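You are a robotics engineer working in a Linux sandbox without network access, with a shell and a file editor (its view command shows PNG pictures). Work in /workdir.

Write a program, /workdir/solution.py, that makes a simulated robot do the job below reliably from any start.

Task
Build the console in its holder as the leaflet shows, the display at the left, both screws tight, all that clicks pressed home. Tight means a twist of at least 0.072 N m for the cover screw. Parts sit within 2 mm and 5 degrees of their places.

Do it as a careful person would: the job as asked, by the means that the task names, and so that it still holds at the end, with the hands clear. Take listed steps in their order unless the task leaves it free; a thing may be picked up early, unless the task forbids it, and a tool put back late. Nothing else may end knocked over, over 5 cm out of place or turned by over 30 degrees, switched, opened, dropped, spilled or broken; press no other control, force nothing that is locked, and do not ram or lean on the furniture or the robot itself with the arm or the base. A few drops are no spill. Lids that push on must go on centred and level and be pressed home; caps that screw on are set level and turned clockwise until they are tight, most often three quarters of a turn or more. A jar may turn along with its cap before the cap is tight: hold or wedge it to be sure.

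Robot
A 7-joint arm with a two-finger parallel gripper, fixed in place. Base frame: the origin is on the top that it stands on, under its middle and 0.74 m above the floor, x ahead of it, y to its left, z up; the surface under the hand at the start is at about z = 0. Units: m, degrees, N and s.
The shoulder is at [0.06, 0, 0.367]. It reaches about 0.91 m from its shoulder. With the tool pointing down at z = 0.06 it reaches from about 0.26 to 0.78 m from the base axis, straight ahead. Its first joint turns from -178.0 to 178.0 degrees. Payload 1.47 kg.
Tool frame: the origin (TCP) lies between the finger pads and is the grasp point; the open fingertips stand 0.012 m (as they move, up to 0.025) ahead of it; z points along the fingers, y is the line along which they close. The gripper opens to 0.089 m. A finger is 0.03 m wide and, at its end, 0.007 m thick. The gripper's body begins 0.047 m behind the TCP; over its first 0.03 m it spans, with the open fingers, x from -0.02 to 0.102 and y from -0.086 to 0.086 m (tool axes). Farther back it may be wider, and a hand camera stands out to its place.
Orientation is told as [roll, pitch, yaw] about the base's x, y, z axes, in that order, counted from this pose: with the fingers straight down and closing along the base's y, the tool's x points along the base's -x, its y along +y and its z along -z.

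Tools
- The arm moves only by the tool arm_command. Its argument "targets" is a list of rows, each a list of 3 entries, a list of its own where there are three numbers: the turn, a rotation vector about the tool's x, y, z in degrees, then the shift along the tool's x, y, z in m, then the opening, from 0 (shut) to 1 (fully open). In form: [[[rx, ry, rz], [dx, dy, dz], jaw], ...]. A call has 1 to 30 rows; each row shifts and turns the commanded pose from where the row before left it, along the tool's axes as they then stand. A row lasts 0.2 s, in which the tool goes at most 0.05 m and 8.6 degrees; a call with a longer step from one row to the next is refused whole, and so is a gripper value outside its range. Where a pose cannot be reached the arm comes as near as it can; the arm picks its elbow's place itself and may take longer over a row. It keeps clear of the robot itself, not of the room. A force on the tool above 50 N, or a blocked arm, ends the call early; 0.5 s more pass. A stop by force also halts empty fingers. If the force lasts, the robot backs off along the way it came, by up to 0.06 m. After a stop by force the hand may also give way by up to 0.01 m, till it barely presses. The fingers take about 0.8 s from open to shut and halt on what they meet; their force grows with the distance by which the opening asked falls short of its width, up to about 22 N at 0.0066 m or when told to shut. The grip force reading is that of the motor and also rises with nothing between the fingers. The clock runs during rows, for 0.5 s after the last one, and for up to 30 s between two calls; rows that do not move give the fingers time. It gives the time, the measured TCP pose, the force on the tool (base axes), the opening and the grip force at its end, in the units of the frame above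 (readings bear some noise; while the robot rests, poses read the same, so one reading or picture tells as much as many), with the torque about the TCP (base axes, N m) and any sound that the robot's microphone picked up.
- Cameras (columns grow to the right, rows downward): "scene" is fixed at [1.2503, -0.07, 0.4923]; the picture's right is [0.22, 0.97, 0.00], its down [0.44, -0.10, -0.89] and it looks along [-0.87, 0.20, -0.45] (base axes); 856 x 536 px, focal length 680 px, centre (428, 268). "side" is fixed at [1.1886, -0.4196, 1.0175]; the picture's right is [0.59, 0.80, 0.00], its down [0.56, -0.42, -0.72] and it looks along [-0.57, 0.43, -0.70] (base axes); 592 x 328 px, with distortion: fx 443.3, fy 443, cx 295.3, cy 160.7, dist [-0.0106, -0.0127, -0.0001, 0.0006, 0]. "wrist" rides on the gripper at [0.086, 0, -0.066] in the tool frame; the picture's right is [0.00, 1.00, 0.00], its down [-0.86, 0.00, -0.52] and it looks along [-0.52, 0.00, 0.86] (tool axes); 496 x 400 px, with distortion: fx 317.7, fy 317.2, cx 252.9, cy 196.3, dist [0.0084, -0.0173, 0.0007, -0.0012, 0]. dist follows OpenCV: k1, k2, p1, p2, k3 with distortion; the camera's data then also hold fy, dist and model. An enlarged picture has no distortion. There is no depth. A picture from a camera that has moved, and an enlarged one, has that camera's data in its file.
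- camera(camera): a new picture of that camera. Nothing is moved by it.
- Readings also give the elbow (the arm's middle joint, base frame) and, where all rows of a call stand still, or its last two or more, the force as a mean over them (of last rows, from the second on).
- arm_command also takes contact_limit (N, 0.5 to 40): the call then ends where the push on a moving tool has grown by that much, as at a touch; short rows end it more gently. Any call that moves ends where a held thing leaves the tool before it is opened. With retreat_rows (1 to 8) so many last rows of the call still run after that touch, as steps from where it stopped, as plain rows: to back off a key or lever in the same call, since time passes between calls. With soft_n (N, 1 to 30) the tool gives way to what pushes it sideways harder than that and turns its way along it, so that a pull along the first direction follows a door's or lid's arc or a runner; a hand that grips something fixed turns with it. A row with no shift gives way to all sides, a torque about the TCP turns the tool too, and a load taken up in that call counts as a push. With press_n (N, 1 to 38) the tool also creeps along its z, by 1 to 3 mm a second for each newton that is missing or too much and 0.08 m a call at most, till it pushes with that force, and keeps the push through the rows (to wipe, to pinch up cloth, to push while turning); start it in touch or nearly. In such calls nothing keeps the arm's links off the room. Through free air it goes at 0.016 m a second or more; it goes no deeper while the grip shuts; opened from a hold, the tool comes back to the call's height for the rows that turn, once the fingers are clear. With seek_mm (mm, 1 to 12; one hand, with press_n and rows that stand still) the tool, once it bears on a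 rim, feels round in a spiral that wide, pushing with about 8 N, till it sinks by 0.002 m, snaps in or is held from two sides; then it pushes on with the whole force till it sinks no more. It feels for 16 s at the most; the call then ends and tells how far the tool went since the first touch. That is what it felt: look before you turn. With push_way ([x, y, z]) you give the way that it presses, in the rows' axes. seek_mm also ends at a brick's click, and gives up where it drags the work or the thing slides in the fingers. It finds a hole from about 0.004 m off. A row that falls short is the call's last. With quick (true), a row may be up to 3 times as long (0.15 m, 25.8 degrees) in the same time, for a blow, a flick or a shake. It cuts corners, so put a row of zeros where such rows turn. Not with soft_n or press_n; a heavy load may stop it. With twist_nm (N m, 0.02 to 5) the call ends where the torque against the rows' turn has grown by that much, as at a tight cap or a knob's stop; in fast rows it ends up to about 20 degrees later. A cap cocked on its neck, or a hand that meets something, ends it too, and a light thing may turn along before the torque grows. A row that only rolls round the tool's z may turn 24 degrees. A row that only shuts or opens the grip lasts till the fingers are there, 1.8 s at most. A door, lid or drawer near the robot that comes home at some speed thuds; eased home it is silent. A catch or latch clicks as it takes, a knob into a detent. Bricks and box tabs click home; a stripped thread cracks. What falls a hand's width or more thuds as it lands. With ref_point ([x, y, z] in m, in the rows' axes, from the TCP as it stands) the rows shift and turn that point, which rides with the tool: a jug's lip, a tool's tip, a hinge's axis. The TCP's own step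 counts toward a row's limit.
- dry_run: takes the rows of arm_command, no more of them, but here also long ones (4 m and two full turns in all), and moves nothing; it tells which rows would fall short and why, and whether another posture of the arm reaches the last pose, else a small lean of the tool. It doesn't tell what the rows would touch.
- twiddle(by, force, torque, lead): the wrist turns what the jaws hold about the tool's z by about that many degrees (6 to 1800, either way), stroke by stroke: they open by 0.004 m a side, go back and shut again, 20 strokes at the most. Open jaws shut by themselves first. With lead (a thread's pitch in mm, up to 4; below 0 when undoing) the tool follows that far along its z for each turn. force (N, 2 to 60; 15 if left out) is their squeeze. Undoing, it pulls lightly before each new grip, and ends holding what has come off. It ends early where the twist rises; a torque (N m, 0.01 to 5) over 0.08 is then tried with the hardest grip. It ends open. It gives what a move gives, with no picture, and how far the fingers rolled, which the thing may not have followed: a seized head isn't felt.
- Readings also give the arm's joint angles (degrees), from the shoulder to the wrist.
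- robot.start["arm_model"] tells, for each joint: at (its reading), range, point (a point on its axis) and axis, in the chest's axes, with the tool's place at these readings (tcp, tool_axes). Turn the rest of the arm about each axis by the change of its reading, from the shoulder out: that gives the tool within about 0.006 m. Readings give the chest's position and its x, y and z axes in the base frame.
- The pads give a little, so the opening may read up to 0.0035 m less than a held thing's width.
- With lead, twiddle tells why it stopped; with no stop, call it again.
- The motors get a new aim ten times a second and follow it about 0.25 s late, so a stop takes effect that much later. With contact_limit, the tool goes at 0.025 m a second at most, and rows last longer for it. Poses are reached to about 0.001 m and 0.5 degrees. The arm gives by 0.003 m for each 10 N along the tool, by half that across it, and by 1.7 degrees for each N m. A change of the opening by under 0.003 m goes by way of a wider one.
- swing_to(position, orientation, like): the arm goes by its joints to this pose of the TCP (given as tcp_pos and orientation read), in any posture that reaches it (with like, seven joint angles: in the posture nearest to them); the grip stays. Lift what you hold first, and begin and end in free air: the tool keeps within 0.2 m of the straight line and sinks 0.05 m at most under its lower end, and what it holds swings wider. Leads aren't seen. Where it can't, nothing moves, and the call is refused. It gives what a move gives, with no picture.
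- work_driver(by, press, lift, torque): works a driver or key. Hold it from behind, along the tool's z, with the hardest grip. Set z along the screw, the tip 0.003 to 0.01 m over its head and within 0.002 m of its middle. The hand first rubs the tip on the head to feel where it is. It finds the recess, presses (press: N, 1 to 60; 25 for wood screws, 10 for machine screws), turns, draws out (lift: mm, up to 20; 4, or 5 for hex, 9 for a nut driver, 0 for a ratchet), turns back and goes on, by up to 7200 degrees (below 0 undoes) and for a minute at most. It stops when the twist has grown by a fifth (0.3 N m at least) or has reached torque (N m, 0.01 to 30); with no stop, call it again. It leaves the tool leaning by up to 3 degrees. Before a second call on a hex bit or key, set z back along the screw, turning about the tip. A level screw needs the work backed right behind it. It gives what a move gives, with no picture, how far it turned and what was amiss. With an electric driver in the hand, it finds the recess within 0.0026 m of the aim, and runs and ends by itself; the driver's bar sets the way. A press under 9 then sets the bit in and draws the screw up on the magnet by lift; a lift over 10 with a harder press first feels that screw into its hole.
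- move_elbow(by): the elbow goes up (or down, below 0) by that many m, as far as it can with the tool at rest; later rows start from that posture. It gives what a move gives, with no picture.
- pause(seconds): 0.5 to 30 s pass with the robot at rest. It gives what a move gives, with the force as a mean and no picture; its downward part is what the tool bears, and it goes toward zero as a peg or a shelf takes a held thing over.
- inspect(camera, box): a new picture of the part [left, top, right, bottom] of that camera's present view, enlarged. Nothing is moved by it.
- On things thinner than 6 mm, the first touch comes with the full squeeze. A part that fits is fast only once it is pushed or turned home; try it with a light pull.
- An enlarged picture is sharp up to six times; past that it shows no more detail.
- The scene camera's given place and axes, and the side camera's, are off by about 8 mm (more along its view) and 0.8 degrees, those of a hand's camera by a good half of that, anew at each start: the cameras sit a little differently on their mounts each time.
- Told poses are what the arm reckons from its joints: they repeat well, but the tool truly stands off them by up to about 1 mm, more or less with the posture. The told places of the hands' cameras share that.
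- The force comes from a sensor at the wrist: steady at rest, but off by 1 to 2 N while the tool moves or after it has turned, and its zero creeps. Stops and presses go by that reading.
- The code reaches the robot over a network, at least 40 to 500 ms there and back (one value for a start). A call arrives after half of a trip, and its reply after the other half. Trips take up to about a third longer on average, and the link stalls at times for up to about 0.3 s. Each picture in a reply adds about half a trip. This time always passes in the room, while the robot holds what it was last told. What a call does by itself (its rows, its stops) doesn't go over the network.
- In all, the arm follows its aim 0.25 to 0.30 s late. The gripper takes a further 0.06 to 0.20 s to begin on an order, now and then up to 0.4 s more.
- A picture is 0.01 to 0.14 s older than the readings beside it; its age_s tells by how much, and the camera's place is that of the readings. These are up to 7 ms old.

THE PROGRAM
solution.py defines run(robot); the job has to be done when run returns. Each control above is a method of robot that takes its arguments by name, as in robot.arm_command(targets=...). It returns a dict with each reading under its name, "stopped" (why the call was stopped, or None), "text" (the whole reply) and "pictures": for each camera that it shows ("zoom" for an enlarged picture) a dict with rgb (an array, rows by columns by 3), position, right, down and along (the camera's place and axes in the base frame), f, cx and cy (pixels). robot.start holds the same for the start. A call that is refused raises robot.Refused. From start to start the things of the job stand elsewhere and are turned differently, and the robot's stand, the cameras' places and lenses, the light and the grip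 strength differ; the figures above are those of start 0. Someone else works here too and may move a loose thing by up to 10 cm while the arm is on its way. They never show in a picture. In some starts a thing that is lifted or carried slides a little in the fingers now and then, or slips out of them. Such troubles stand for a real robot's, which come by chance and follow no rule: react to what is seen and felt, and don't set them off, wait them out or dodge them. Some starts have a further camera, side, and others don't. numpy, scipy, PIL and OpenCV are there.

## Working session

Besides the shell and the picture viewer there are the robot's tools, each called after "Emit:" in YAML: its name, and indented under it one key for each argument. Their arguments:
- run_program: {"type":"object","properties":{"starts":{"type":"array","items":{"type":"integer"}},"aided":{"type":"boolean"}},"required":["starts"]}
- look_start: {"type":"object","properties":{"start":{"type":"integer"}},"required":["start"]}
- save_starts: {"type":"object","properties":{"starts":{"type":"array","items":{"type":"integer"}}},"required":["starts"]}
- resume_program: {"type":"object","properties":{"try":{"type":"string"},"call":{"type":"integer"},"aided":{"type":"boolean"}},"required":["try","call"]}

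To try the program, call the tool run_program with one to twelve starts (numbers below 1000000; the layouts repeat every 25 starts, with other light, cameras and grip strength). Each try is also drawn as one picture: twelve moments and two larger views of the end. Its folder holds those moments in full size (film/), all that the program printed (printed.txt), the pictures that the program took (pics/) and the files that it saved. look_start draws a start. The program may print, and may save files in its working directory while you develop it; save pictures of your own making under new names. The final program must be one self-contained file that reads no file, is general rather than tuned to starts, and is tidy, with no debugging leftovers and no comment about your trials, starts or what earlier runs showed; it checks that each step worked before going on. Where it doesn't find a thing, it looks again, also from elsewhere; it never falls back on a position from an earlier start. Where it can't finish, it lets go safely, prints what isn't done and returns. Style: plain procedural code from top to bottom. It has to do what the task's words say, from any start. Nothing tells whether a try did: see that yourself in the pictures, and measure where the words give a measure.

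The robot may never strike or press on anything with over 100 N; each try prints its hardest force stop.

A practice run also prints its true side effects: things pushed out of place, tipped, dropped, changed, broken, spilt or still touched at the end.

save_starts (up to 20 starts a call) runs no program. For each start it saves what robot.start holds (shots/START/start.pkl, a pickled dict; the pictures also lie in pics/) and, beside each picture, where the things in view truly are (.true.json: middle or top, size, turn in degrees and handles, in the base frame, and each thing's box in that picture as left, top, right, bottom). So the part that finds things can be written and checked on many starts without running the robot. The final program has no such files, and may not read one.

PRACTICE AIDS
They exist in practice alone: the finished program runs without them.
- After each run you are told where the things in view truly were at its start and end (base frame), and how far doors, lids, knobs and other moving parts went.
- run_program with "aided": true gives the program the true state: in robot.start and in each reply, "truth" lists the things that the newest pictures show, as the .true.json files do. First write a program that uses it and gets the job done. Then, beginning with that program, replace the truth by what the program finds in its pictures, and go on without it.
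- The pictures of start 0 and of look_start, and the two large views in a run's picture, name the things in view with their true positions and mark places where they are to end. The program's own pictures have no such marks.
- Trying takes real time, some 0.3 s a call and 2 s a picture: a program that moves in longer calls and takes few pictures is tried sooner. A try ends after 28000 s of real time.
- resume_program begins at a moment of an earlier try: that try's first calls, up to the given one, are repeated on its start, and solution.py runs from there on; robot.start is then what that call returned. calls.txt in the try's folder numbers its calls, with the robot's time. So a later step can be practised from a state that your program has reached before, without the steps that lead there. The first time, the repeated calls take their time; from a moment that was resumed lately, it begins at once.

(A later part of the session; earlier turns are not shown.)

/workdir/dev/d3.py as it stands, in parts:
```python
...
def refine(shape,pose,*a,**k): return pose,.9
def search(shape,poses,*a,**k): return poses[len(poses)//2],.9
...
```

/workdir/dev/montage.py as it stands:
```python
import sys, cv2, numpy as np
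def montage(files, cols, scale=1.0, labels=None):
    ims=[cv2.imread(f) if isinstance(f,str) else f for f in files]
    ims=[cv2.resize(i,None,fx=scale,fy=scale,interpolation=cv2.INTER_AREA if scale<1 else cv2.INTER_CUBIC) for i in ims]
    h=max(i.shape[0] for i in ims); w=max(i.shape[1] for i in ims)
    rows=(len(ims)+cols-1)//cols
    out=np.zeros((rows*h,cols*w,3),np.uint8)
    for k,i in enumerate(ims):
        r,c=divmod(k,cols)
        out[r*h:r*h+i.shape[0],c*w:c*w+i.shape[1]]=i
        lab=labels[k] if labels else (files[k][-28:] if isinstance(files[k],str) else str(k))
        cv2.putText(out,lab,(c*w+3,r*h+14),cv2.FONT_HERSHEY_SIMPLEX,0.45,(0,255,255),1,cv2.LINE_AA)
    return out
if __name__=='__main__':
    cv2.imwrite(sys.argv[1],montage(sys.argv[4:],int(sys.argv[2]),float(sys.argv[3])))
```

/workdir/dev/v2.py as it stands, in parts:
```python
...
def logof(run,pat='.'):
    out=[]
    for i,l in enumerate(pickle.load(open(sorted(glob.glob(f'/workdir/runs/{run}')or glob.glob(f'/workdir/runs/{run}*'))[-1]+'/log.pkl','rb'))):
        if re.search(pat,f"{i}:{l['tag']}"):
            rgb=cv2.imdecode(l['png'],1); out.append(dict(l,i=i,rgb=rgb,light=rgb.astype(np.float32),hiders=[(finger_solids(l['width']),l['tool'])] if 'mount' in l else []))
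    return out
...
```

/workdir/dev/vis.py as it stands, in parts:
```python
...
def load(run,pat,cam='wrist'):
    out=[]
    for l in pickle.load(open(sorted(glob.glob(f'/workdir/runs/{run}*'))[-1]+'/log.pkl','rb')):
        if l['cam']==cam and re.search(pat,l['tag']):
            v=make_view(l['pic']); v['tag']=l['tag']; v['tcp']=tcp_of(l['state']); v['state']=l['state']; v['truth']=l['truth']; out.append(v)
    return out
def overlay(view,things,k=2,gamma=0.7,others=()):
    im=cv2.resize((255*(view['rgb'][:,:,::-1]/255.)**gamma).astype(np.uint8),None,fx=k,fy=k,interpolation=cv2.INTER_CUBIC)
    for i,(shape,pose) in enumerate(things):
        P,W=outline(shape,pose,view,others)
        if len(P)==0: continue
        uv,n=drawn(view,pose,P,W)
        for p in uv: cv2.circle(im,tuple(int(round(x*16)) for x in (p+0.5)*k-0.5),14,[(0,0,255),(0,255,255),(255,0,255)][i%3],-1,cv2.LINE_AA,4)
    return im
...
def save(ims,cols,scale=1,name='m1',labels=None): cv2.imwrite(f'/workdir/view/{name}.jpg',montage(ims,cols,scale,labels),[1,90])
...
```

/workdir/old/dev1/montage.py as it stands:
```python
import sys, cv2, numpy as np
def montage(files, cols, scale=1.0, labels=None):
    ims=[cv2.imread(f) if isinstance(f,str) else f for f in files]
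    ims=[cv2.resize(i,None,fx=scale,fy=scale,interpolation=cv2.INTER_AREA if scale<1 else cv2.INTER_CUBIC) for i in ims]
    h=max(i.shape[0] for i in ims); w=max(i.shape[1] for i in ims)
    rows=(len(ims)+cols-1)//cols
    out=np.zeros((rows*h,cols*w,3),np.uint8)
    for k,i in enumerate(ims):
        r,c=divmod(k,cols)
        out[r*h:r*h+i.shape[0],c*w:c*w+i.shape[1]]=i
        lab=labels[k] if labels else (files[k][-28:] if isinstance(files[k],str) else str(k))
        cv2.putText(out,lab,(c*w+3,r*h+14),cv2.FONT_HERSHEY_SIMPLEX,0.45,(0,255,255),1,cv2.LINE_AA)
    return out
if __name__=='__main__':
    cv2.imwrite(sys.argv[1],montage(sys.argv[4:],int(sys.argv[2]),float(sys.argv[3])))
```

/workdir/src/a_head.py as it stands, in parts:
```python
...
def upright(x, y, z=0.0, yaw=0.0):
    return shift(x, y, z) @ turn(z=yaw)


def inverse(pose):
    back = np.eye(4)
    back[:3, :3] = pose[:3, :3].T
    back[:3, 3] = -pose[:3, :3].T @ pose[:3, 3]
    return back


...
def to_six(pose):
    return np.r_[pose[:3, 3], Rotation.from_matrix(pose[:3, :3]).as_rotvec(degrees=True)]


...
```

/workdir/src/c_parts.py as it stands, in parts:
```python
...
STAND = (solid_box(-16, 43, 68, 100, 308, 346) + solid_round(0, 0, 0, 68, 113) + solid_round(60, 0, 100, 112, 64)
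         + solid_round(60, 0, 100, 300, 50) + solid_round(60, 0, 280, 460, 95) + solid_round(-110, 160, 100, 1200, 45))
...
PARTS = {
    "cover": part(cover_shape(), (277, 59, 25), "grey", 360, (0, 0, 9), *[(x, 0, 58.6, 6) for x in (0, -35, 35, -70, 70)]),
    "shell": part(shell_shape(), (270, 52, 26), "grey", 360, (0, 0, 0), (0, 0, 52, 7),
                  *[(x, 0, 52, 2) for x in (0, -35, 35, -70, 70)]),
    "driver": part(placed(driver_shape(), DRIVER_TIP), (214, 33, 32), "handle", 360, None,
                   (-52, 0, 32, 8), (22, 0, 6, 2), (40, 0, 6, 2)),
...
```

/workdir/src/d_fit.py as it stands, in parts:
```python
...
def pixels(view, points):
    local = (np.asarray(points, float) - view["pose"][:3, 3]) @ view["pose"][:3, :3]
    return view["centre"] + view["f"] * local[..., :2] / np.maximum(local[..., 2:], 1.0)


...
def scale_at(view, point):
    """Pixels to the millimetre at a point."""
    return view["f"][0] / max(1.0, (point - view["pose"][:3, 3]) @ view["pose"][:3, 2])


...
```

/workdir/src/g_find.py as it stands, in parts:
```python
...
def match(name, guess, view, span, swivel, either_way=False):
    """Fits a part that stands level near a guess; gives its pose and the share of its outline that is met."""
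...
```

```bash
cd /workdir; for s in 89 99; do echo == $s; grep -v "panorama" runs/039_start$s/trace.txt | sed -n '/lay_driver_down/,$p' | cut -c1-190 | head -40; done; for s in 75 76 97 87 89; do echo == $s; grep '!' runs/039_start$s/trace.txt | cut -c1-200; done
```

```text
== 89
 660  929.7   lay_driver_down  <282.0 -259.3 -0.0 y-2.4 t0.0>
 660  929.7     tip_driver  58.0 23.0 <282.0 -259.3 -0.0 y-2.4 t0.0>
 660  929.7       tipping_site  58.0 (-2.81 23.0) <282.0 -259.3 -0.0 y-2.4 t0.0> -> <519.7 97.7 0.0 y-78.0 t58.0>
 660  929.7       travel  <491.1 232.3 120.7 y-78.0 t58.0>
 662  931.2         !REFUSED swing_to it found no way there; nothing moved
 665  941.2       travel -> True
 665  941.2       measure_driver  3 -> True [ -8.5  -0.6 161.6]
 670  949.2     tip_driver -> True
 670  949.2     release  <499.2 195.6 0.0 y-78.0 t0.0> 14 -> None F[ 0.1 -0.2 -0.1] w45.5
 672  953.1   lay_driver_down -> None
 672  953.1   put_driver_back  <282.0 -259.3 -0.0 y-2.4 t0.0>
 672  953.1     fetch  driver ((<-52.0 -0.0 33.4 y-0.0 t0.0> 32 0) (<22.0 -0.0 27.5 y-0.0 t0.0> 6 0) (<-58.2 0.0 35.7 y-0.0 t15.0> 32 0) (<-45.8 -0.0 35.7 y-0.0 t15.0> 32 0))
 672  953.1       take  driver <499.2 195.6 0.0 y-78.0 t0.0> <22.0 -0.0 27.5 y-0.0 t0.0> 6
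 674  955.9         approach  driver <499.2 195.6 0.0 y-78.0 t0.0> <22.0 -0.0 27.5 y-0.0 t0.0>
 674  955.9           travel  <491.3 232.8 97.5 y-78.0 t0.0> <503.7 174.1 27.5 y-78.0 t0.0> -> True
 678  960.0           refine driver [139] 0.56 [0.37, 0.02, -0.0, -0.0, -0.0, 0.08]
 678  960.0           refine driver [139] 0.37 [0.08, -0.8, -0.0, 0.0, -0.0, 0.96]
 678  960.0         approach -> None
 678  960.0       take -> False F[ 0.4  0.3 -0.3] w14.3
 678  960.0       travel  <506.5 198.9 304.8 y24.0 t23.9> -> True
 691  965.7       spotted driver <499.2 201.6 -0.0 y-79.3 t0.0>
 691  965.7       unknown: []
 691  965.7       take  driver <499.2 201.6 -0.0 y-79.3 t0.0> <22.0 -0.0 27.5 y-0.0 t0.0> 6
 692  970.8         approach  driver <499.2 201.6 -0.0 y-79.3 t0.0> <22.0 -0.0 27.5 y-0.0 t0.0>
 692  970.8           travel  <492.2 239.0 97.5 y-79.3 t0.0> <503.3 180.0 27.5 y-79.3 t0.0> -> True
 695  974.8           refine driver [141] 0.59 [-0.1, 0.22, -0.0, 0.0, -0.0, 0.55]
 695  974.8           refine driver [141] 0.45 [0.22, 0.85, -0.0, -0.0, -0.0, -0.07]
 697  976.6           refine driver [141, 142] 0.55 [-0.68, -0.07, -1.34, 0.0, -0.0, 0.07]
 697  976.6         approach -> None
 697  976.6       take -> False F[ 0.5  0.8 -0.4] w14.7
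 697  976.6       travel  <506.6 205.0 304.8 y24.7 t23.9> -> True
 711  983.5       unknown: ['driver']
 711  983.5       travel  <550.3 -58.7 477.8 y-6.8 t33.0> -> True
 723  989.5       unknown: ['driver']
 723  989.5       travel  <489.2 211.0 484.7 y26.2 t24.0> -> True
 735  996.1       unknown: ['driver']
 735  996.1       travel  <427.3 -306.3 484.7 y-39.8 t24.0> -> True
 747 1003.8       spotted driver <499.1 198.7 0.0 y-79.0 t0.0>
 747 1003.8       unknown: []
 747 1003.8       take  driver <499.1 198.7 0.0 y-79.0 t0.0> <22.0 -0.0 27.5 y-0.0 t0.0> 6
== 99
 636  871.2   lay_driver_down  <787.8 -156.7 -0.0 y135.3 t0.0>
 636  871.2     tip_driver  58.0 23.0 <787.8 -156.7 -0.0 y135.3 t0.0>
 636  871.2       tipping_site  58.0 (-0.157 23.0) <787.8 -156.7 -0.0 y135.3 t0.0> -> <440.2 -276.3 0.0 y54.0 t58.0>
 636  871.2       travel  <353.4 -395.8 117.9 y54.0 t58.0> -> True
 640  876.9       measure_driver  3 -> True [ -0.5  -0.4 174.6]
 645  884.9     tip_driver -> True
 645  884.9     release  <380.7 -356.9 0.0 y54.1 t0.0> 14 -> None F[0.2 0.2 0. ] w45.9
 647  888.6   lay_driver_down -> None
 647  888.6   put_driver_back  <787.8 -156.7 -0.0 y135.3 t0.0>
 647  888.6     fetch  driver ((<22.6 0.0 29.8 y180.0 t15.0> 6 0) (<24.0 0.0 30.4 y180.0 t24.0> 6 0) (<40.6 0.0 29.8 y180.0 t15.0> 6 0) (<26.5 0.0 30.4 y180.0 t32.0> 6 0))
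 647  888.6       take  driver <380.7 -356.9 0.0 y54.1 t0.0> <22.6 0.0 29.8 y180.0 t15.0> 6
 649  891.3         approach  driver <380.7 -356.9 0.0 y54.1 t0.0> <22.6 0.0 29.8 y180.0 t15.0>
 649  891.3           travel  <438.5 -277.0 81.9 y-125.9 t15.0> <393.9 -338.6 29.8 y-125.9 t15.0> -> True
 653  899.3           refine driver [136] 0.51 [-1.55, 1.19, 0.0, -0.0, -0.0, -0.46]
 653  899.3           refine driver [136] 0.22 [-0.2, 0.31, 0.0, -0.0, 0.0, 0.52]
 653  899.3         approach -> None
 653  899.3       take -> False F[0.6 0.  0.2] w14.9
 653  899.3       travel  <386.1 -362.9 304.8 y-48.1 t23.9> -> True
 667  906.0       spotted driver <375.1 -360.4 -0.0 y53.7 t0.0>
 667  906.0       unknown: []
 667  906.0       take  driver <375.1 -360.4 -0.0 y53.7 t0.0> <22.6 0.0 29.8 y180.0 t15.0> 6
 668  910.6         approach  driver <375.1 -360.4 -0.0 y53.7 t0.0> <22.6 0.0 29.8 y180.0 t15.0>
 668  910.6           travel  <433.6 -280.9 81.9 y-126.3 t15.0> <388.5 -342.2 29.8 y-126.3 t15.0> -> True
 671  914.7           refine driver [138] 0.65 [0.04, 0.05, 0.0, 0.0, -0.0, 0.02]
 671  914.7           refine driver [138] 0.32 [-0.31, 0.42, 0.0, -0.0, 0.0, 0.76]
 671  914.7         approach -> None
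 671  914.7       take -> False F[0.5 0.2 0.1] w14.9
 671  914.7       take  driver <378.7 -361.5 -0.0 y55.9 t0.0> <22.6 0.0 29.8 y180.0 t15.0> 6
 673  916.7         approach  driver <378.7 -361.5 -0.0 y55.9 t0.0> <22.6 0.0 29.8 y180.0 t15.0>
 673  916.7           travel  <434.0 -279.8 81.9 y-124.1 t15.0> <391.4 -342.8 29.8 y-124.1 t15.0> -> True
 676  918.6           refine driver [139] 0.63 [-0.71, -0.16, -0.0, -0.0, 0.0, 0.75]
 676  918.6           refine driver [139] 0.26 [0.19, -0.74, 0.0, 0.0, 0.0, 0.39]
 678  920.4           refine driver [139, 140] 0.53 [0.1, 0.24, -0.68, -0.0, -0.0, -0.15]
 678  920.4         approach -> None
 678  920.4       take -> False F[0.6 0.1 0. ] w14.9
 678  920.4       travel  <384.1 -367.5 304.8 y-48.6 t23.9> -> True
 692  927.0       spotted driver <375.5 -360.4 -0.0 y53.8 t0.0>
 692  927.0       unknown: []
 692  927.0       take  driver <375.5 -360.4 -0.0 y53.8 t0.0> <22.6 0.0 29.8 y180.0 t15.0> 6
 693  931.9         approach  driver <375.5 -360.4 -0.0 y53.8 t0.0> <22.6 0.0 29.8 y180.0 t15.0>
== 75
  66   77.0       !STOP swing_to the held thing left the tool; the commanded pose is now the measured one
  66   77.0     !travel failed -64 [32.9, 13.4, -1.6, 145.5, 1.5, 21.1, 66.0] <394.9 201.7 101.5 y-36.1 t0.1>
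 380  455.4           !STOP swing_to the held thing left the tool; the commanded pose is now the measured one
 380  455.4         !travel failed -378 [26.0, 60.2, -1.9, 66.8, -8.2, 40.2, 33.1] <731.0 289.5 101.3 y-2.1 t14.9>
 463  543.4         !STOP swing_to the held thing left the tool; the commanded pose is now the measured one
 463  543.4       !travel failed -461 [8.6, 62.2, 6.1, 70.5, 29.8, 94.8, -148.3] <501.0 243.7 97.4 y151.3 t57.9>
 513  606.1         !STOP arm_command stopped in row 1: the held thing left the tool; the commanded pose is now the measured one
 513  606.1       !travel failed -509 [1.7, 34.8, -2.1, 85.5, -25.4, 92.5, -35.7] <547.4 -109.9 246.3 y41.7 t41.6>
== 76
 375  445.4         !REFUSED swing_to it found no way there; nothing moved
 783 1057.5       !STOP arm_command stopped in row 2: the held thing left the tool; the commanded pose is now the measured one
 783 1057.5     !travel failed -780 [71.2, 34.6, -1.2, 108.4, 1.2, 37.2, -21.0] <247.6 519.5 104.3 y90.3 t0.2>
 873 1101.7     !travel failed -873 [90.9, -22.3, -0.1, 150.7, -0.3, 46.8, 0.1] <55.6 350.3 266.6 y90.9 t4.8>
== 97
 652 1066.0         !REFUSED swing_to it found no way there; nothing moved
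== 87
  65   73.9       !STOP swing_to the held thing left the tool; the commanded pose is now the measured one
  65   73.9     !travel failed -63 [63.8, 22.3, -2.5, 130.8, -0.5, 27.1, 62.1] <283.4 400.3 100.2 y-0.2 t1.2>
 252  306.2       !STOP arm_command stopped in row 3: the held thing left the tool; the commanded pose is now the measured one
 386  461.7         !REFUSED swing_to it found no way there; nothing moved
 676  942.1         !REFUSED swing_to it found no way there; nothing moved
== 89
 378  464.2         !REFUSED swing_to it found no way there; nothing moved
 662  931.2         !REFUSED swing_to it found no way there; nothing moved
```

```bash
cd /workdir; cat dev/v3.py; python dev/v3.py 3 1 1 039_start85:9,11 039_start89:139,141,142 039_start99:136,138,139,140
```

```text
"""v3.py COLS SCALE FIT RUN:i,j RUN:k"""
import sys; AA=sys.argv[1:]; sys.argv=['x']
exec(open('/workdir/dev/v2.py').read())
V=[dict(v,run=a.split(':')[0]) for a in AA[3:] for v in logof(a.split(':')[0],'^('+a.split(':')[1].replace(',','|')+'):')]; sc=float(AA[1])
ims=[overlay(v,[(shape_of(n),T) for n,T in v['fits']] if AA[2]=='1' else [],max(1,int(sc)),.7) for v in V]
ims=[cv2.resize(i,ims[0].shape[1::-1],interpolation=cv2.INTER_AREA) for i in ims]
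save(ims,int(AA[0]),min(sc,1),labels=[f"{v['run']} {v['i']}:{v['tag']}" for v in V])
```

View /workdir/view/m1.jpg

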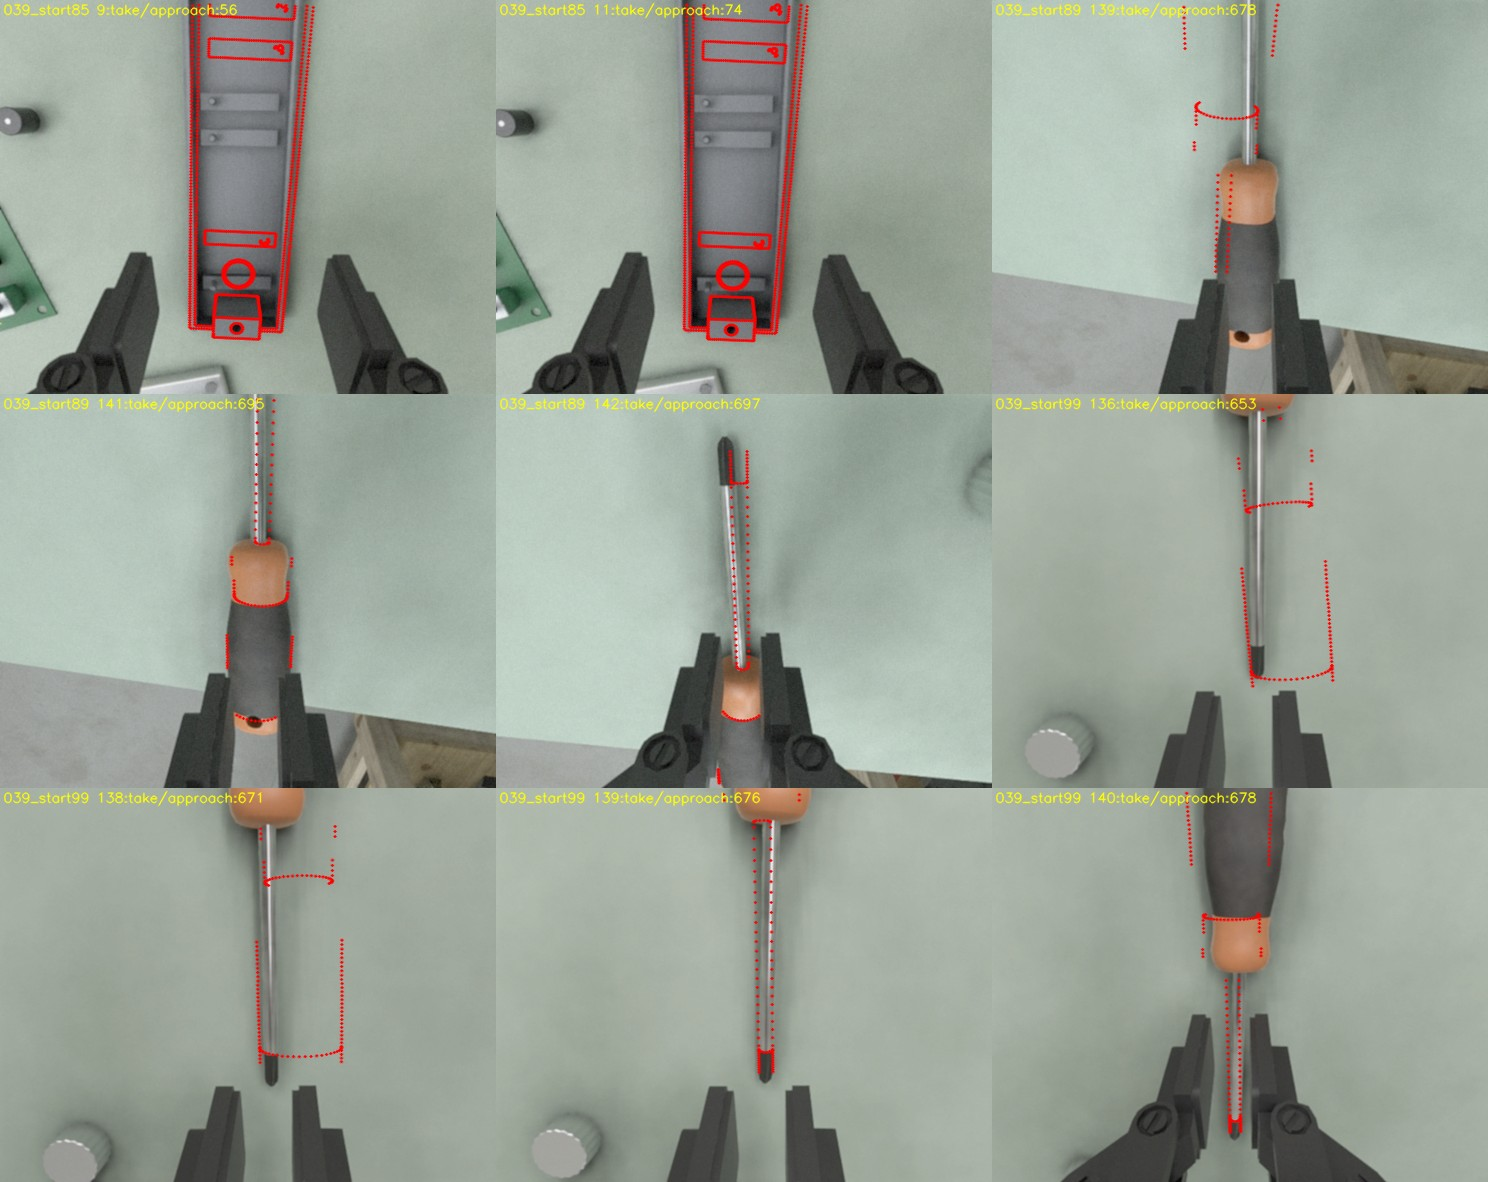

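```bash
cd /workdir; cat dev/vis.py; head -40 runs/039_start85/trace.txt | cut -c1-170; cat > /tmp/a.py <<'E'
import sys; sys.argv=['x']
exec(open('/workdir/dev/v2.py').read())
ims=[]
for run,i,n,T in [('039_start85',9,'shell',upright(748,-188,0,-13)),('039_start89',141,'driver',upright(499.2,201.6,0,-79.3)),('039_start89',142,'driver',upright(499.2,201.6,0,-79.3)),('039_start99',140,'driver',upright(375.3,-360.4,0,53.8))]:
    v=logof(run,f'^{i}:')[0]; S=PARTS[n]['shape']
    p,s=match(n,T,v,(12,12),6); p2,s2=refine(S,p,[v],(3,3,3,1,1,2),reach=2); p3,s3=refine(S,T,[v],(3,3,3,1,1,2),reach=2)
    print(run,i,s,to_six(inverse(T)@p).round(2),s2,to_six(inverse(T)@p2).round(2),s3,to_six(inverse(T)@p3).round(2))
    ims+=[overlay(v,[(S,T)],2,.7)]
save(ims,2,.8)
E
python /tmp/a.py
```

```text
import sys,pickle,glob,re,time
sys.path.insert(0,'/workdir/dev')
from montage import montage
for f in ('a_head','b_shape','d_fit'): exec(open(f'/workdir/src/{f}.py').read())
np.set_printoptions(precision=2,suppress=True,linewidth=170)
DOWN=np.diag([-1.,1,-1,1])
def tcp_of(r):
    T=shift(*1000*np.array(r['tcp_pos'])); T[:3,:3]=Rotation.from_euler('xyz',r['orientation'],degrees=True).as_matrix(); return T@DOWN
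def load(run,pat,cam='wrist'):
    out=[]
    for l in pickle.load(open(sorted(glob.glob(f'/workdir/runs/{run}*'))[-1]+'/log.pkl','rb')):
        if l['cam']==cam and re.search(pat,l['tag']):
            v=make_view(l['pic']); v['tag']=l['tag']; v['tcp']=tcp_of(l['state']); v['state']=l['state']; v['truth']=l['truth']; out.append(v)
    return out
def overlay(view,things,k=2,gamma=0.7,others=()):
    im=cv2.resize((255*(view['rgb'][:,:,::-1]/255.)**gamma).astype(np.uint8),None,fx=k,fy=k,interpolation=cv2.INTER_CUBIC)
    for i,(shape,pose) in enumerate(things):
        P,W=outline(shape,pose,view,others)
        if len(P)==0: continue
        uv,n=drawn(view,pose,P,W)
        for p in uv: cv2.circle(im,tuple(int(round(x*16)) for x in (p+0.5)*k-0.5),14,[(0,0,255),(0,255,255),(255,0,255)][i%3],-1,cv2.LINE_AA,4)
    return im
def ortho(view,frame,z,x0,x1,y0,y1,k=8,gamma=0.6):
    X,Y=np.meshgrid(np.arange(x0,x1,1/k),np.arange(y1,y0,-1/k))
    im=sample(view['rgb'][:,:,::-1].copy(),pixels(view,apply(frame,np.stack([X,Y,0*X+z],-1))))
    im=(255*(im/255.)**gamma).astype(np.uint8)
    for x in range(int(np.ceil(x0/5))*5,int(x1),5):
        for y in range(int(np.ceil(y0/5))*5,int(y1),5): cv2.circle(im,(int((x-x0)*k),int((y1-y)*k)),1,(0,0,255),-1)
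        if x%10==0: cv2.putText(im,str(x),(int((x-x0)*k)-10,im.shape[0]-3),0,0.4,(0,255,255))
    for y in range(int(np.ceil(y0/10))*10,int(y1),10): cv2.putText(im,str(y),(0,int((y1-y)*k)+4),0,0.4,(0,255,255))
    return im
def save(ims,cols,scale=1,name='m1',labels=None): cv2.imwrite(f'/workdir/view/{name}.jpg',montage(ims,cols,scale,labels),[1,90])
def all_points(shape,pose,view):
    eye=apply(inverse(pose),view['pose'][:3,3]); P=[];W=[]
    for kind,a,b in shape:
        if kind=='edge': P.append(a);W.append(b)
        elif kind=='post':
            ac=np.cross(b,eye-a[0,:3]); c=np.minimum(1,a[:,3:]/length(ac))
            for s in(-1,1): P.append(a[:,:3]+c*(c*np.cross(ac,b)+s*np.sqrt(1-c*c)*ac)); W.append(np.tile(b,(len(a),1)))
    return np.concatenate(P),np.concatenate(W)
_line=line
def bundle(build,x0,sig,reaches,verbose=True):
    """build(x dict)-> list of (shape,pose,view)"""
    global line
    counts=[];ctr=[0]
    def line(a,b,gap=1.5):
        L=length(np.array(b,float)-np.array(a,float))
        if ctr[0]>=len(counts): counts.append(max(2,int(round(L/gap))))
        n=counts[ctr[0]];ctr[0]+=1
        return _line(a,b,L/n)
    keys=list(x0); x=np.array([x0[k] for k in keys],float); xp=x.copy(); s=np.array([sig.get(k,sig['*']) for k in keys])
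    def B(x):
        ctr[0]=0; return build(dict(zip(keys,x)))
    for reach in reaches:
        obs=[];J=[];r=[];w=[]
        for shape,pose,view in B(x):
            P,W=all_points(shape,pose,view); eye=apply(inverse(pose),view['pose'][:3,3])
            k=inside(view,pixels(view,apply(pose,P)),5)&~hidden(apply(pose,P),view['pose'][:3,3],[(shape,pose)]+view['hiders'])&(np.abs(np.sum(W*(eye-P),1))<0.985*length(eye-P))
            if k.sum()<3: obs.append(None); continue
            uv,n=drawn(view,pose,P[k],W[k]); sc=scale_at(view,apply(pose,P[k].mean(0))); wd=max(1.6,reach*sc)
            o,c=nearest_edges(view,uv,n,wd); obs.append((k,uv,n,sc)); r.append(o/sc); w.append(c*np.maximum(0,1-(o/1.1/wd)**2)**2)
        for i in range(len(x)):
            d=x.copy();d[i]+=0.01
            J.append(np.concatenate([((pixels(view,apply(pose,all_points(shape,pose,view)[0][o[0]]))-o[1])*o[2]).sum(1)/o[3]/0.01 for (shape,pose,view),o in zip(B(d),obs) if o is not None]))
        J=np.array(J).T;r=np.concatenate(r);w0=np.concatenate(w);w=w0/0.2**2
        H=J.T@(J*w[:,None])+np.diag(1/s**2)
        x=x+np.linalg.solve(H,J.T@(w*r)-(x-xp)/s**2)
    sd=np.sqrt(np.diag(np.linalg.inv(H)))
    line=_line
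    if verbose: print('rms %.3f inl %.2f'%(np.sqrt((w*r*r).sum()/w.sum()),w0.mean()),' '.join(f'{k}={v:.2f}'+(f'(±{e:.1f})' if e>0.15 else '') for k,v,e in zip(keys,x,sd) if not k.startswith('_')))
    return dict(zip(keys,x))
D8=from_six([-0.34,0.52,-4.16,-0.16,0.13,-0.05])
def part8(name):
    V=load('005',name+'_[0-9]')
    for v in V: v['pose']=v['told']@D8
    t=[t for t in V[0]['truth'] if t['name']==name][0]
    return V,upright(1000*t['centre'][0],1000*t['centre'][1],0,t['yaw'])
   0    0.0 survey 
   1    1.1   holder_bearing 
   1    1.1     travel  <539.4 -118.4 477.8 y-13.9 t33.0> -> True
   5    7.0   holder_bearing -> -15.9
   5    7.0   travel  <534.8 -135.7 477.8 y-15.9 t33.0> -> True
   7    9.5   calibrate_mount  -> None
  19    9.5   panorama 3
  19    9.5   travel  <517.3 140.2 484.7 y17.1 t24.0> -> True
  31   20.2   panorama 4
  31   20.2   travel  <374.1 -360.7 484.7 y-48.9 t24.0> -> True
  43   27.8   panorama 5
  43   27.8   refine holder [3] 0.94 [-0.74, -0.17, -0.6, -0.0, 0.0, 0.01]
  43   27.8   refine holder [4] 0.91 [-0.38, 0.42, -1.54, 0.0, 0.0, -0.02]
  43   27.8   refine holder [5] 0.87 [0.0, 0.22, -0.56, -0.01, -0.0, 0.05]
  43   27.8   find_leaflet <431.2 -98.6 7.4 y179.9 t0.0> (  ) -> (<445.3 -365.2 -0.3 y-179.2 t0.2> 0.678)
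  43   27.8   travel  <561.2 -98.8 85.4 y-0.1 t0.0> -> True
  46   37.9   refine holder [6] 0.97 [0.07, -0.1, -0.08, -0.08, -0.02, -0.02]
  46   37.9   travel  <251.2 -98.4 85.4 y-0.1 t0.0> -> False
  46   37.9   !travel failed -46 [-11.3, 31.2, 0.2, 118.8, 0.1, 30.1, -11.1] <560.8 -98.4 85.5 y-0.1 t0.1>
  46   37.9   travel  <301.2 -98.5 85.4 y-110.1 t0.0> -> True
  49   42.5   refine holder [7] 0.99 [0.16, 0.18, 0.66, 0.05, 0.12, -0.01]
  49   42.5   travel  <547.5 -136.4 85.4 y69.9 t0.0> -> True
  52   48.4   refine holder [8] 0.97 [0.08, -0.09, 0.75, -0.09, -0.36, -0.1]
  52   48.4   polish_mount  (( ((edge [[-135.4   25.7    0. ]
 [-135.4   24.2    0. ]
 [-135.4   22.7    0. ]
 [-135.4   21.2    0. ]
 [-135.4   19.6    0. ]
 [-135.4   18.1    0. ]
 [-135.4   16.6    0. ]
 [-135.4   15.1    0. ]
 [-135.4   13.6    0. ]
 [-135.4   12.1    0. ]
 [-135.4   10.6    0. ]
 [-135.4    9.1    0. ]
 [-135.4    7.6    0. ]
 [-135.4    6.     0. ]
 [-135.4    4.5    0. ]
 [-135.4    3.     0. ]
 [-135.4    1.5    0. ]
039_start85 9 0.53000015 [ 0.31 -4.06 -0.    0.   -0.01 -1.68] 0.6495285 [-0.06 -3.38 -1.    1.91 -0.29 -1.56] 0.9014042 [-0.08 -0.14 -1.72  0.17  0.12  0.21]
039_start89 141 0.5855856 [-0.13 -1.55 -0.   -0.   -0.   -1.67] 0.59821427 [-0.14 -1.54 -0.48 -0.02 -1.31 -1.68] 0.79252297 [-0.39 -0.03 -0.48 -0.   -0.79 -0.14]
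039_start89 142 0.7614679 [-1.12 -0.1  -0.    0.    0.    0.1 ] 0.85602516 [-1.93  0.14 -2.28 -0.01  0.65  0.1 ] 0.855971 [-1.9   0.14 -2.26 -0.    0.6   0.1 ]
039_start99 140 0.8408928 [-0.14  0.04 -0.   -0.   -0.   -0.22] 0.84732586 [ 0.13  0.04 -0.69 -0.   -0.51 -0.23] 0.8473204 [ 0.13  0.04 -0.69 -0.01 -0.51 -0.23]
```

View /workdir/view/m1.jpg

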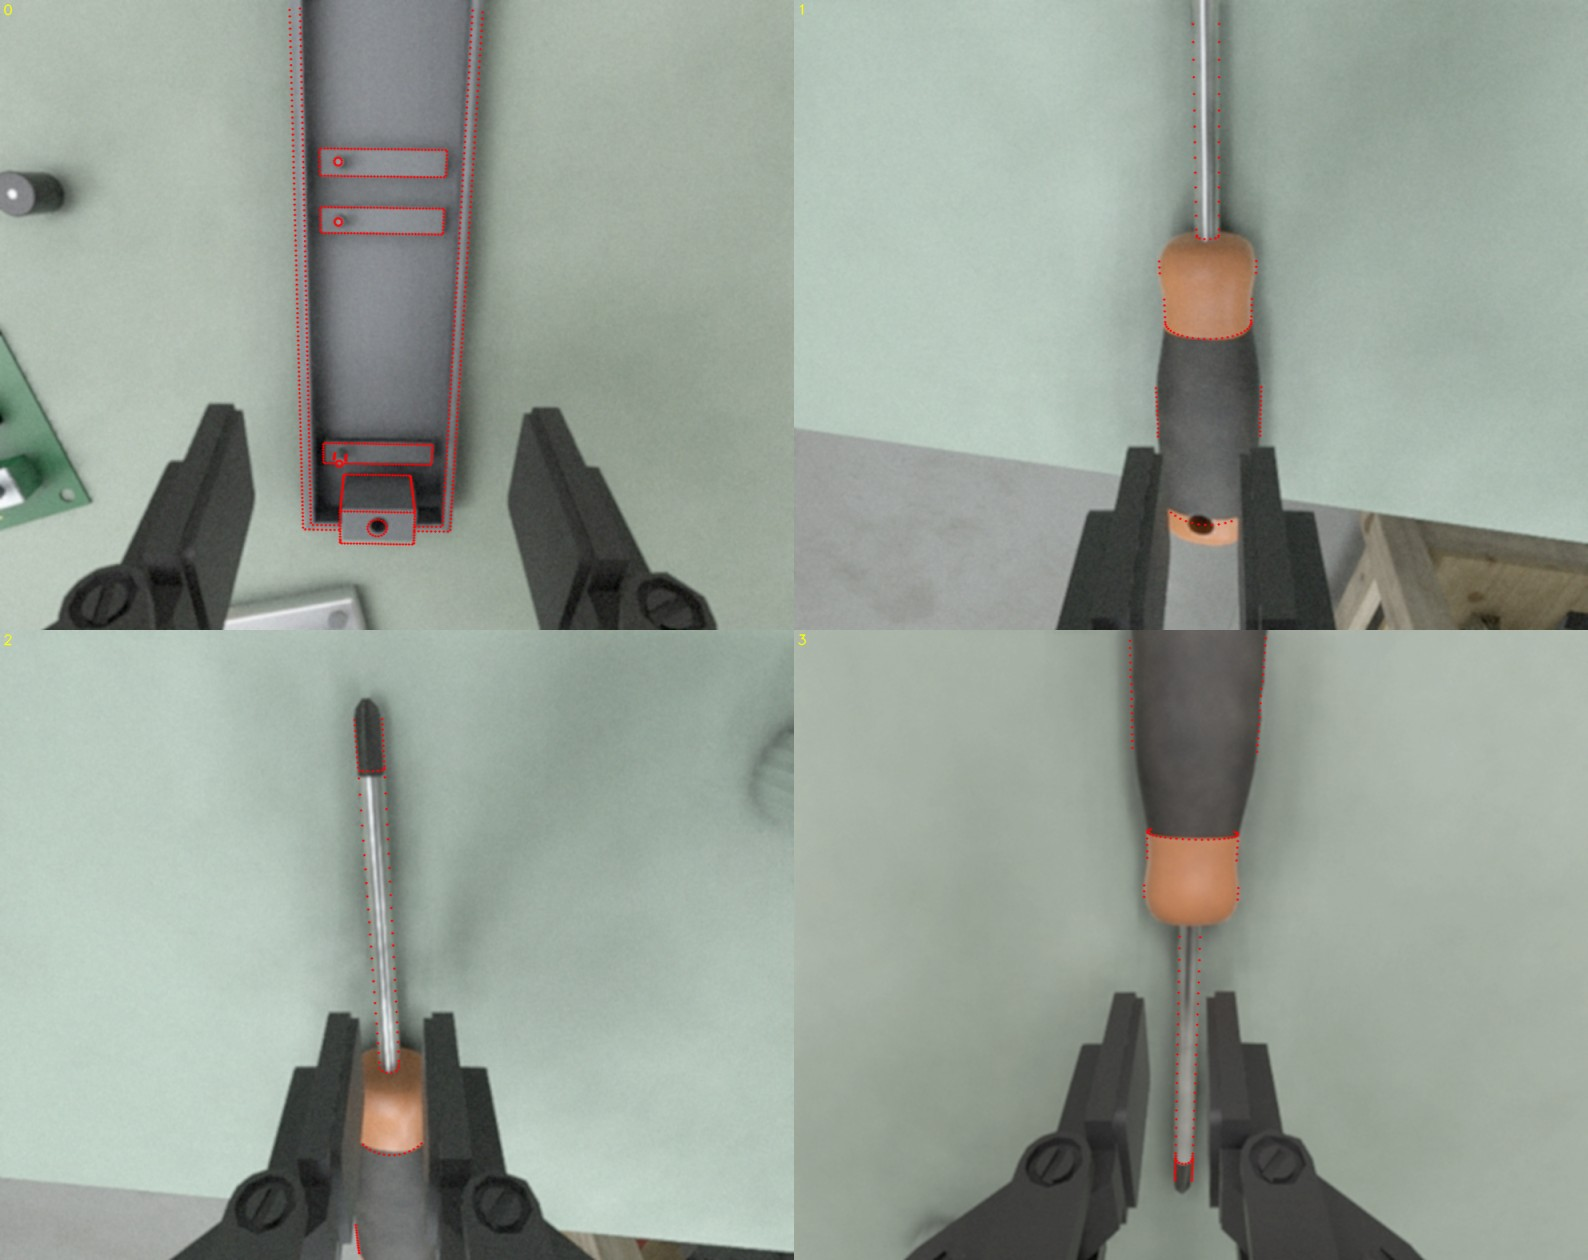

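```bash
cd /workdir; cat > /tmp/b.py <<'E'
import glob,re
for f in sorted(glob.glob('runs/0[23]*/trace.txt')):
    L=open(f).read().splitlines(); last=None
    for i,l in enumerate(L):
        m=re.search(r'take  ([a-z ]+) <',l)
        if m: last=m.group(1)
        if 'left the tool' in l:
            nxt=next((x for x in L[i:i+12] if 'spotted' in x or 'unknown' in x),'')
            print(f.split('/')[1],last,'|',re.search(r'STOP \w+',l).group(0),re.findall('<.*>',L[i+1])[-1:], '|',nxt[13:].strip()[:80])
E
python /tmp/b.py; grep -A14 "^ 252 " runs/039_start87/trace.txt | cut -c1-170 | head -30; grep -B12 "^ 252 " runs/039_start87/trace.txt | cut -c1-170 | head -14
```

```text
030_start0 display board | STOP swing_to [] | spotted display board <635.4 -10.1 -0.0 y7.1 t0.0>
030_start5 key board | STOP swing_to [] | spotted key board <757.9 -133.2 -0.0 y175.7 t0.0>
037_start60 shell | STOP swing_to [] | spotted shell <488.3 187.1 -0.0 y-141.5 t0.0>
037_start60 display board | STOP arm_command [] | unknown: ['display board']
037_start65 driver | STOP swing_to [] | spotted driver <210.1 -262.1 -0.0 y-3.4 t0.0>
037_start65 driver | STOP swing_to [] | spotted driver <410.3 -293.4 -0.0 y-178.2 t0.0>
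037_start65 driver | STOP swing_to [] | spotted driver <410.3 -293.4 -0.0 y-178.2 t0.0>
037_start69 driver | STOP swing_to [] | spotted driver <573.6 -33.2 0.0 y65.7 t0.0>
037_start74 key board | STOP swing_to [] | spotted key board <371.0 -348.3 -0.0 y-84.4 t0.0>
037_start74 driver | STOP swing_to [] | spotted driver <567.1 45.3 -0.0 y90.9 t0.0>
039_start75 shell | STOP swing_to [] | spotted shell <284.8 278.5 -0.0 y-75.3 t0.0>
039_start75 driver | STOP swing_to [] | spotted driver <721.1 252.5 0.0 y162.7 t0.0>
039_start75 driver | STOP swing_to [] | spotted driver <429.9 252.1 -0.0 y141.9 t0.0>
039_start75 driver | STOP arm_command [] | spotted driver <602.2 -90.7 -0.0 y-149.2 t0.0>
039_start76 safety tag | STOP arm_command [] | spotted safety tag <189.8 518.0 -0.0 y-49.1 t0.0>
039_start87 shell | STOP swing_to [] | spotted shell <267.3 389.2 -0.0 y0.1 t0.0>
039_start87 cover | STOP arm_command [] | unknown: ['cover']
039_start90 shell | STOP arm_command [] | unknown: ['shell']
 252  306.2       !STOP arm_command stopped in row 3: the held thing left the tool; the commanded pose is now the measured one
 254  309.3     travel -> True
 254  309.3   put_in -> False
 254  309.3   fetch  cover ((<-0.0 0.0 27.9 y180.0 t0.0> 58.6 1.12) (<0.0 -0.0 27.9 y-0.0 t0.0> 58.6 0.0154))
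 254  309.3     travel  <427.3 254.1 304.8 y34.7 t23.9> -> True
 268  314.9     panorama 51
 268  314.9     unknown: ['cover']
 268  314.9     travel  <465.8 281.4 477.8 y34.7 t33.0> -> True
 280  321.4     panorama 52
 280  321.4     spotted cover <587.1 387.3 -0.0 y8.6 t0.0>
 280  321.4     unknown: []
 280  321.4     take  cover <587.1 387.3 -0.0 y8.6 t0.0> <0.0 -0.0 27.9 y-0.0 t0.0> 58.6
 281  327.3       approach  cover <587.1 387.3 -0.0 y8.6 t0.0> <0.0 -0.0 27.9 y-0.0 t0.0>
 281  327.3         travel  <527.8 378.3 97.9 y8.6 t0.0> <587.1 387.3 27.9 y8.6 t0.0> -> True
 284  330.5         refine cover [53] 0.80 [0.94, -0.16, -0.01, 0.0, -0.01, 0.04]
 242  292.6     take  cover <586.1 375.9 -0.0 y3.1 t0.0> <0.0 -0.0 27.9 y-0.0 t0.0> 58.6
 243  294.3       approach  cover <586.1 375.9 -0.0 y3.1 t0.0> <0.0 -0.0 27.9 y-0.0 t0.0>
 243  294.3         travel  <526.2 372.7 97.9 y3.1 t0.0> <586.1 375.9 27.9 y3.1 t0.0> -> True
 246  297.1         refine cover [48] 0.85 [0.97, -0.3, -0.01, 0.0, -0.01, 0.07]
 246  297.1         refine cover [48] 0.72 [0.27, 0.3, -0.0, -0.0, 0.01, 0.08]
 248  299.1         refine cover [48, 49] 0.92 [-1.11, -0.06, -1.25, 0.0, -0.01, -0.04]
 248  299.1       approach -> <585.9 377.2 -1.3 y3.1 t0.0>
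 251  303.8       refine cover [50] 0.84 [0.34, -0.03, -0.01, 0.08, -0.1, -0.01]
 251  303.8     take -> True F[-0.  -0.1  0.3] w59.2
 251  303.8   fetch -> None
 251  303.8   put_in  cover
 251  303.8     travel  <420.1 249.5 85.1 y-0.2 t0.2>
 252  306.2       !STOP arm_command stopped in row 3: the held thing left the tool; the commanded pose is now the measured one
```

```bash
cd /workdir; cat > dev/fall.py <<'E'
import sys; AA=sys.argv[1:]; sys.argv=['x']
exec(open('/workdir/dev/v2.py').read())
def cases(pat='038'):
    for d in sorted(glob.glob(f'/workdir/runs/{pat}*/data.pkl')):
        run=d.split('/')[-2]
        for name,place,idx,t,r in pickle.load(open(d,'rb')):
            V=[v for v in logof(run,'^('+'|'.join(map(str,idx))+'):pan')]
            for v in V: v['hiders'].append((STAND[:1],np.eye(4)))
            yield run,name,place,V,t,pickle.loads(r)
def crop(v,T,half=110,fits=(),k=1):
    im=overlay(v,fits,k,.7); c=pixels(v,np.r_[T[:2,3],10])*k; h=int(half*scale_at(v,np.r_[T[:2,3],10])*k)
    return cv2.resize(cv2.getRectSubPix(im,(2*h,2*h),tuple(map(float,c))),(400,400),interpolation=cv2.INTER_AREA)
E
cat > /tmp/a.py <<'E'
exec(open('/workdir/dev/fall.py').read())
ims=[];lab=[]
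for run,name,place,V,t,r in cases():
    print(run,name,len(V)); ims.append(crop(V[0],place,55+PARTS[name]['size'][0]*.4)); lab.append(run[9:]+' '+name)
print(t[0])
save(ims,4,1,labels=lab)
E
python /tmp/a.py
```

```text
038_start11 key board 2
038_start11 display board 2
038_start11 window 2
038_start11 beeper 2
038_start11 yellow button 2
038_start11 right screw 2
038_start24 display board 2
038_start24 knob 2
038_start24 window 2
038_start24 safety tag 2
038_start9 key board 2
038_start9 cover 2
038_start9 driver 2
038_start9 green button 2
{'name': 'console shell', 'centre': [0.474, -0.121, 0.021], 'size': [0.27, 0.052, 0.026], 'yaw': -45.0, 'tilt': 0, 'foot_top_z': [0.008, 0.034]}
```

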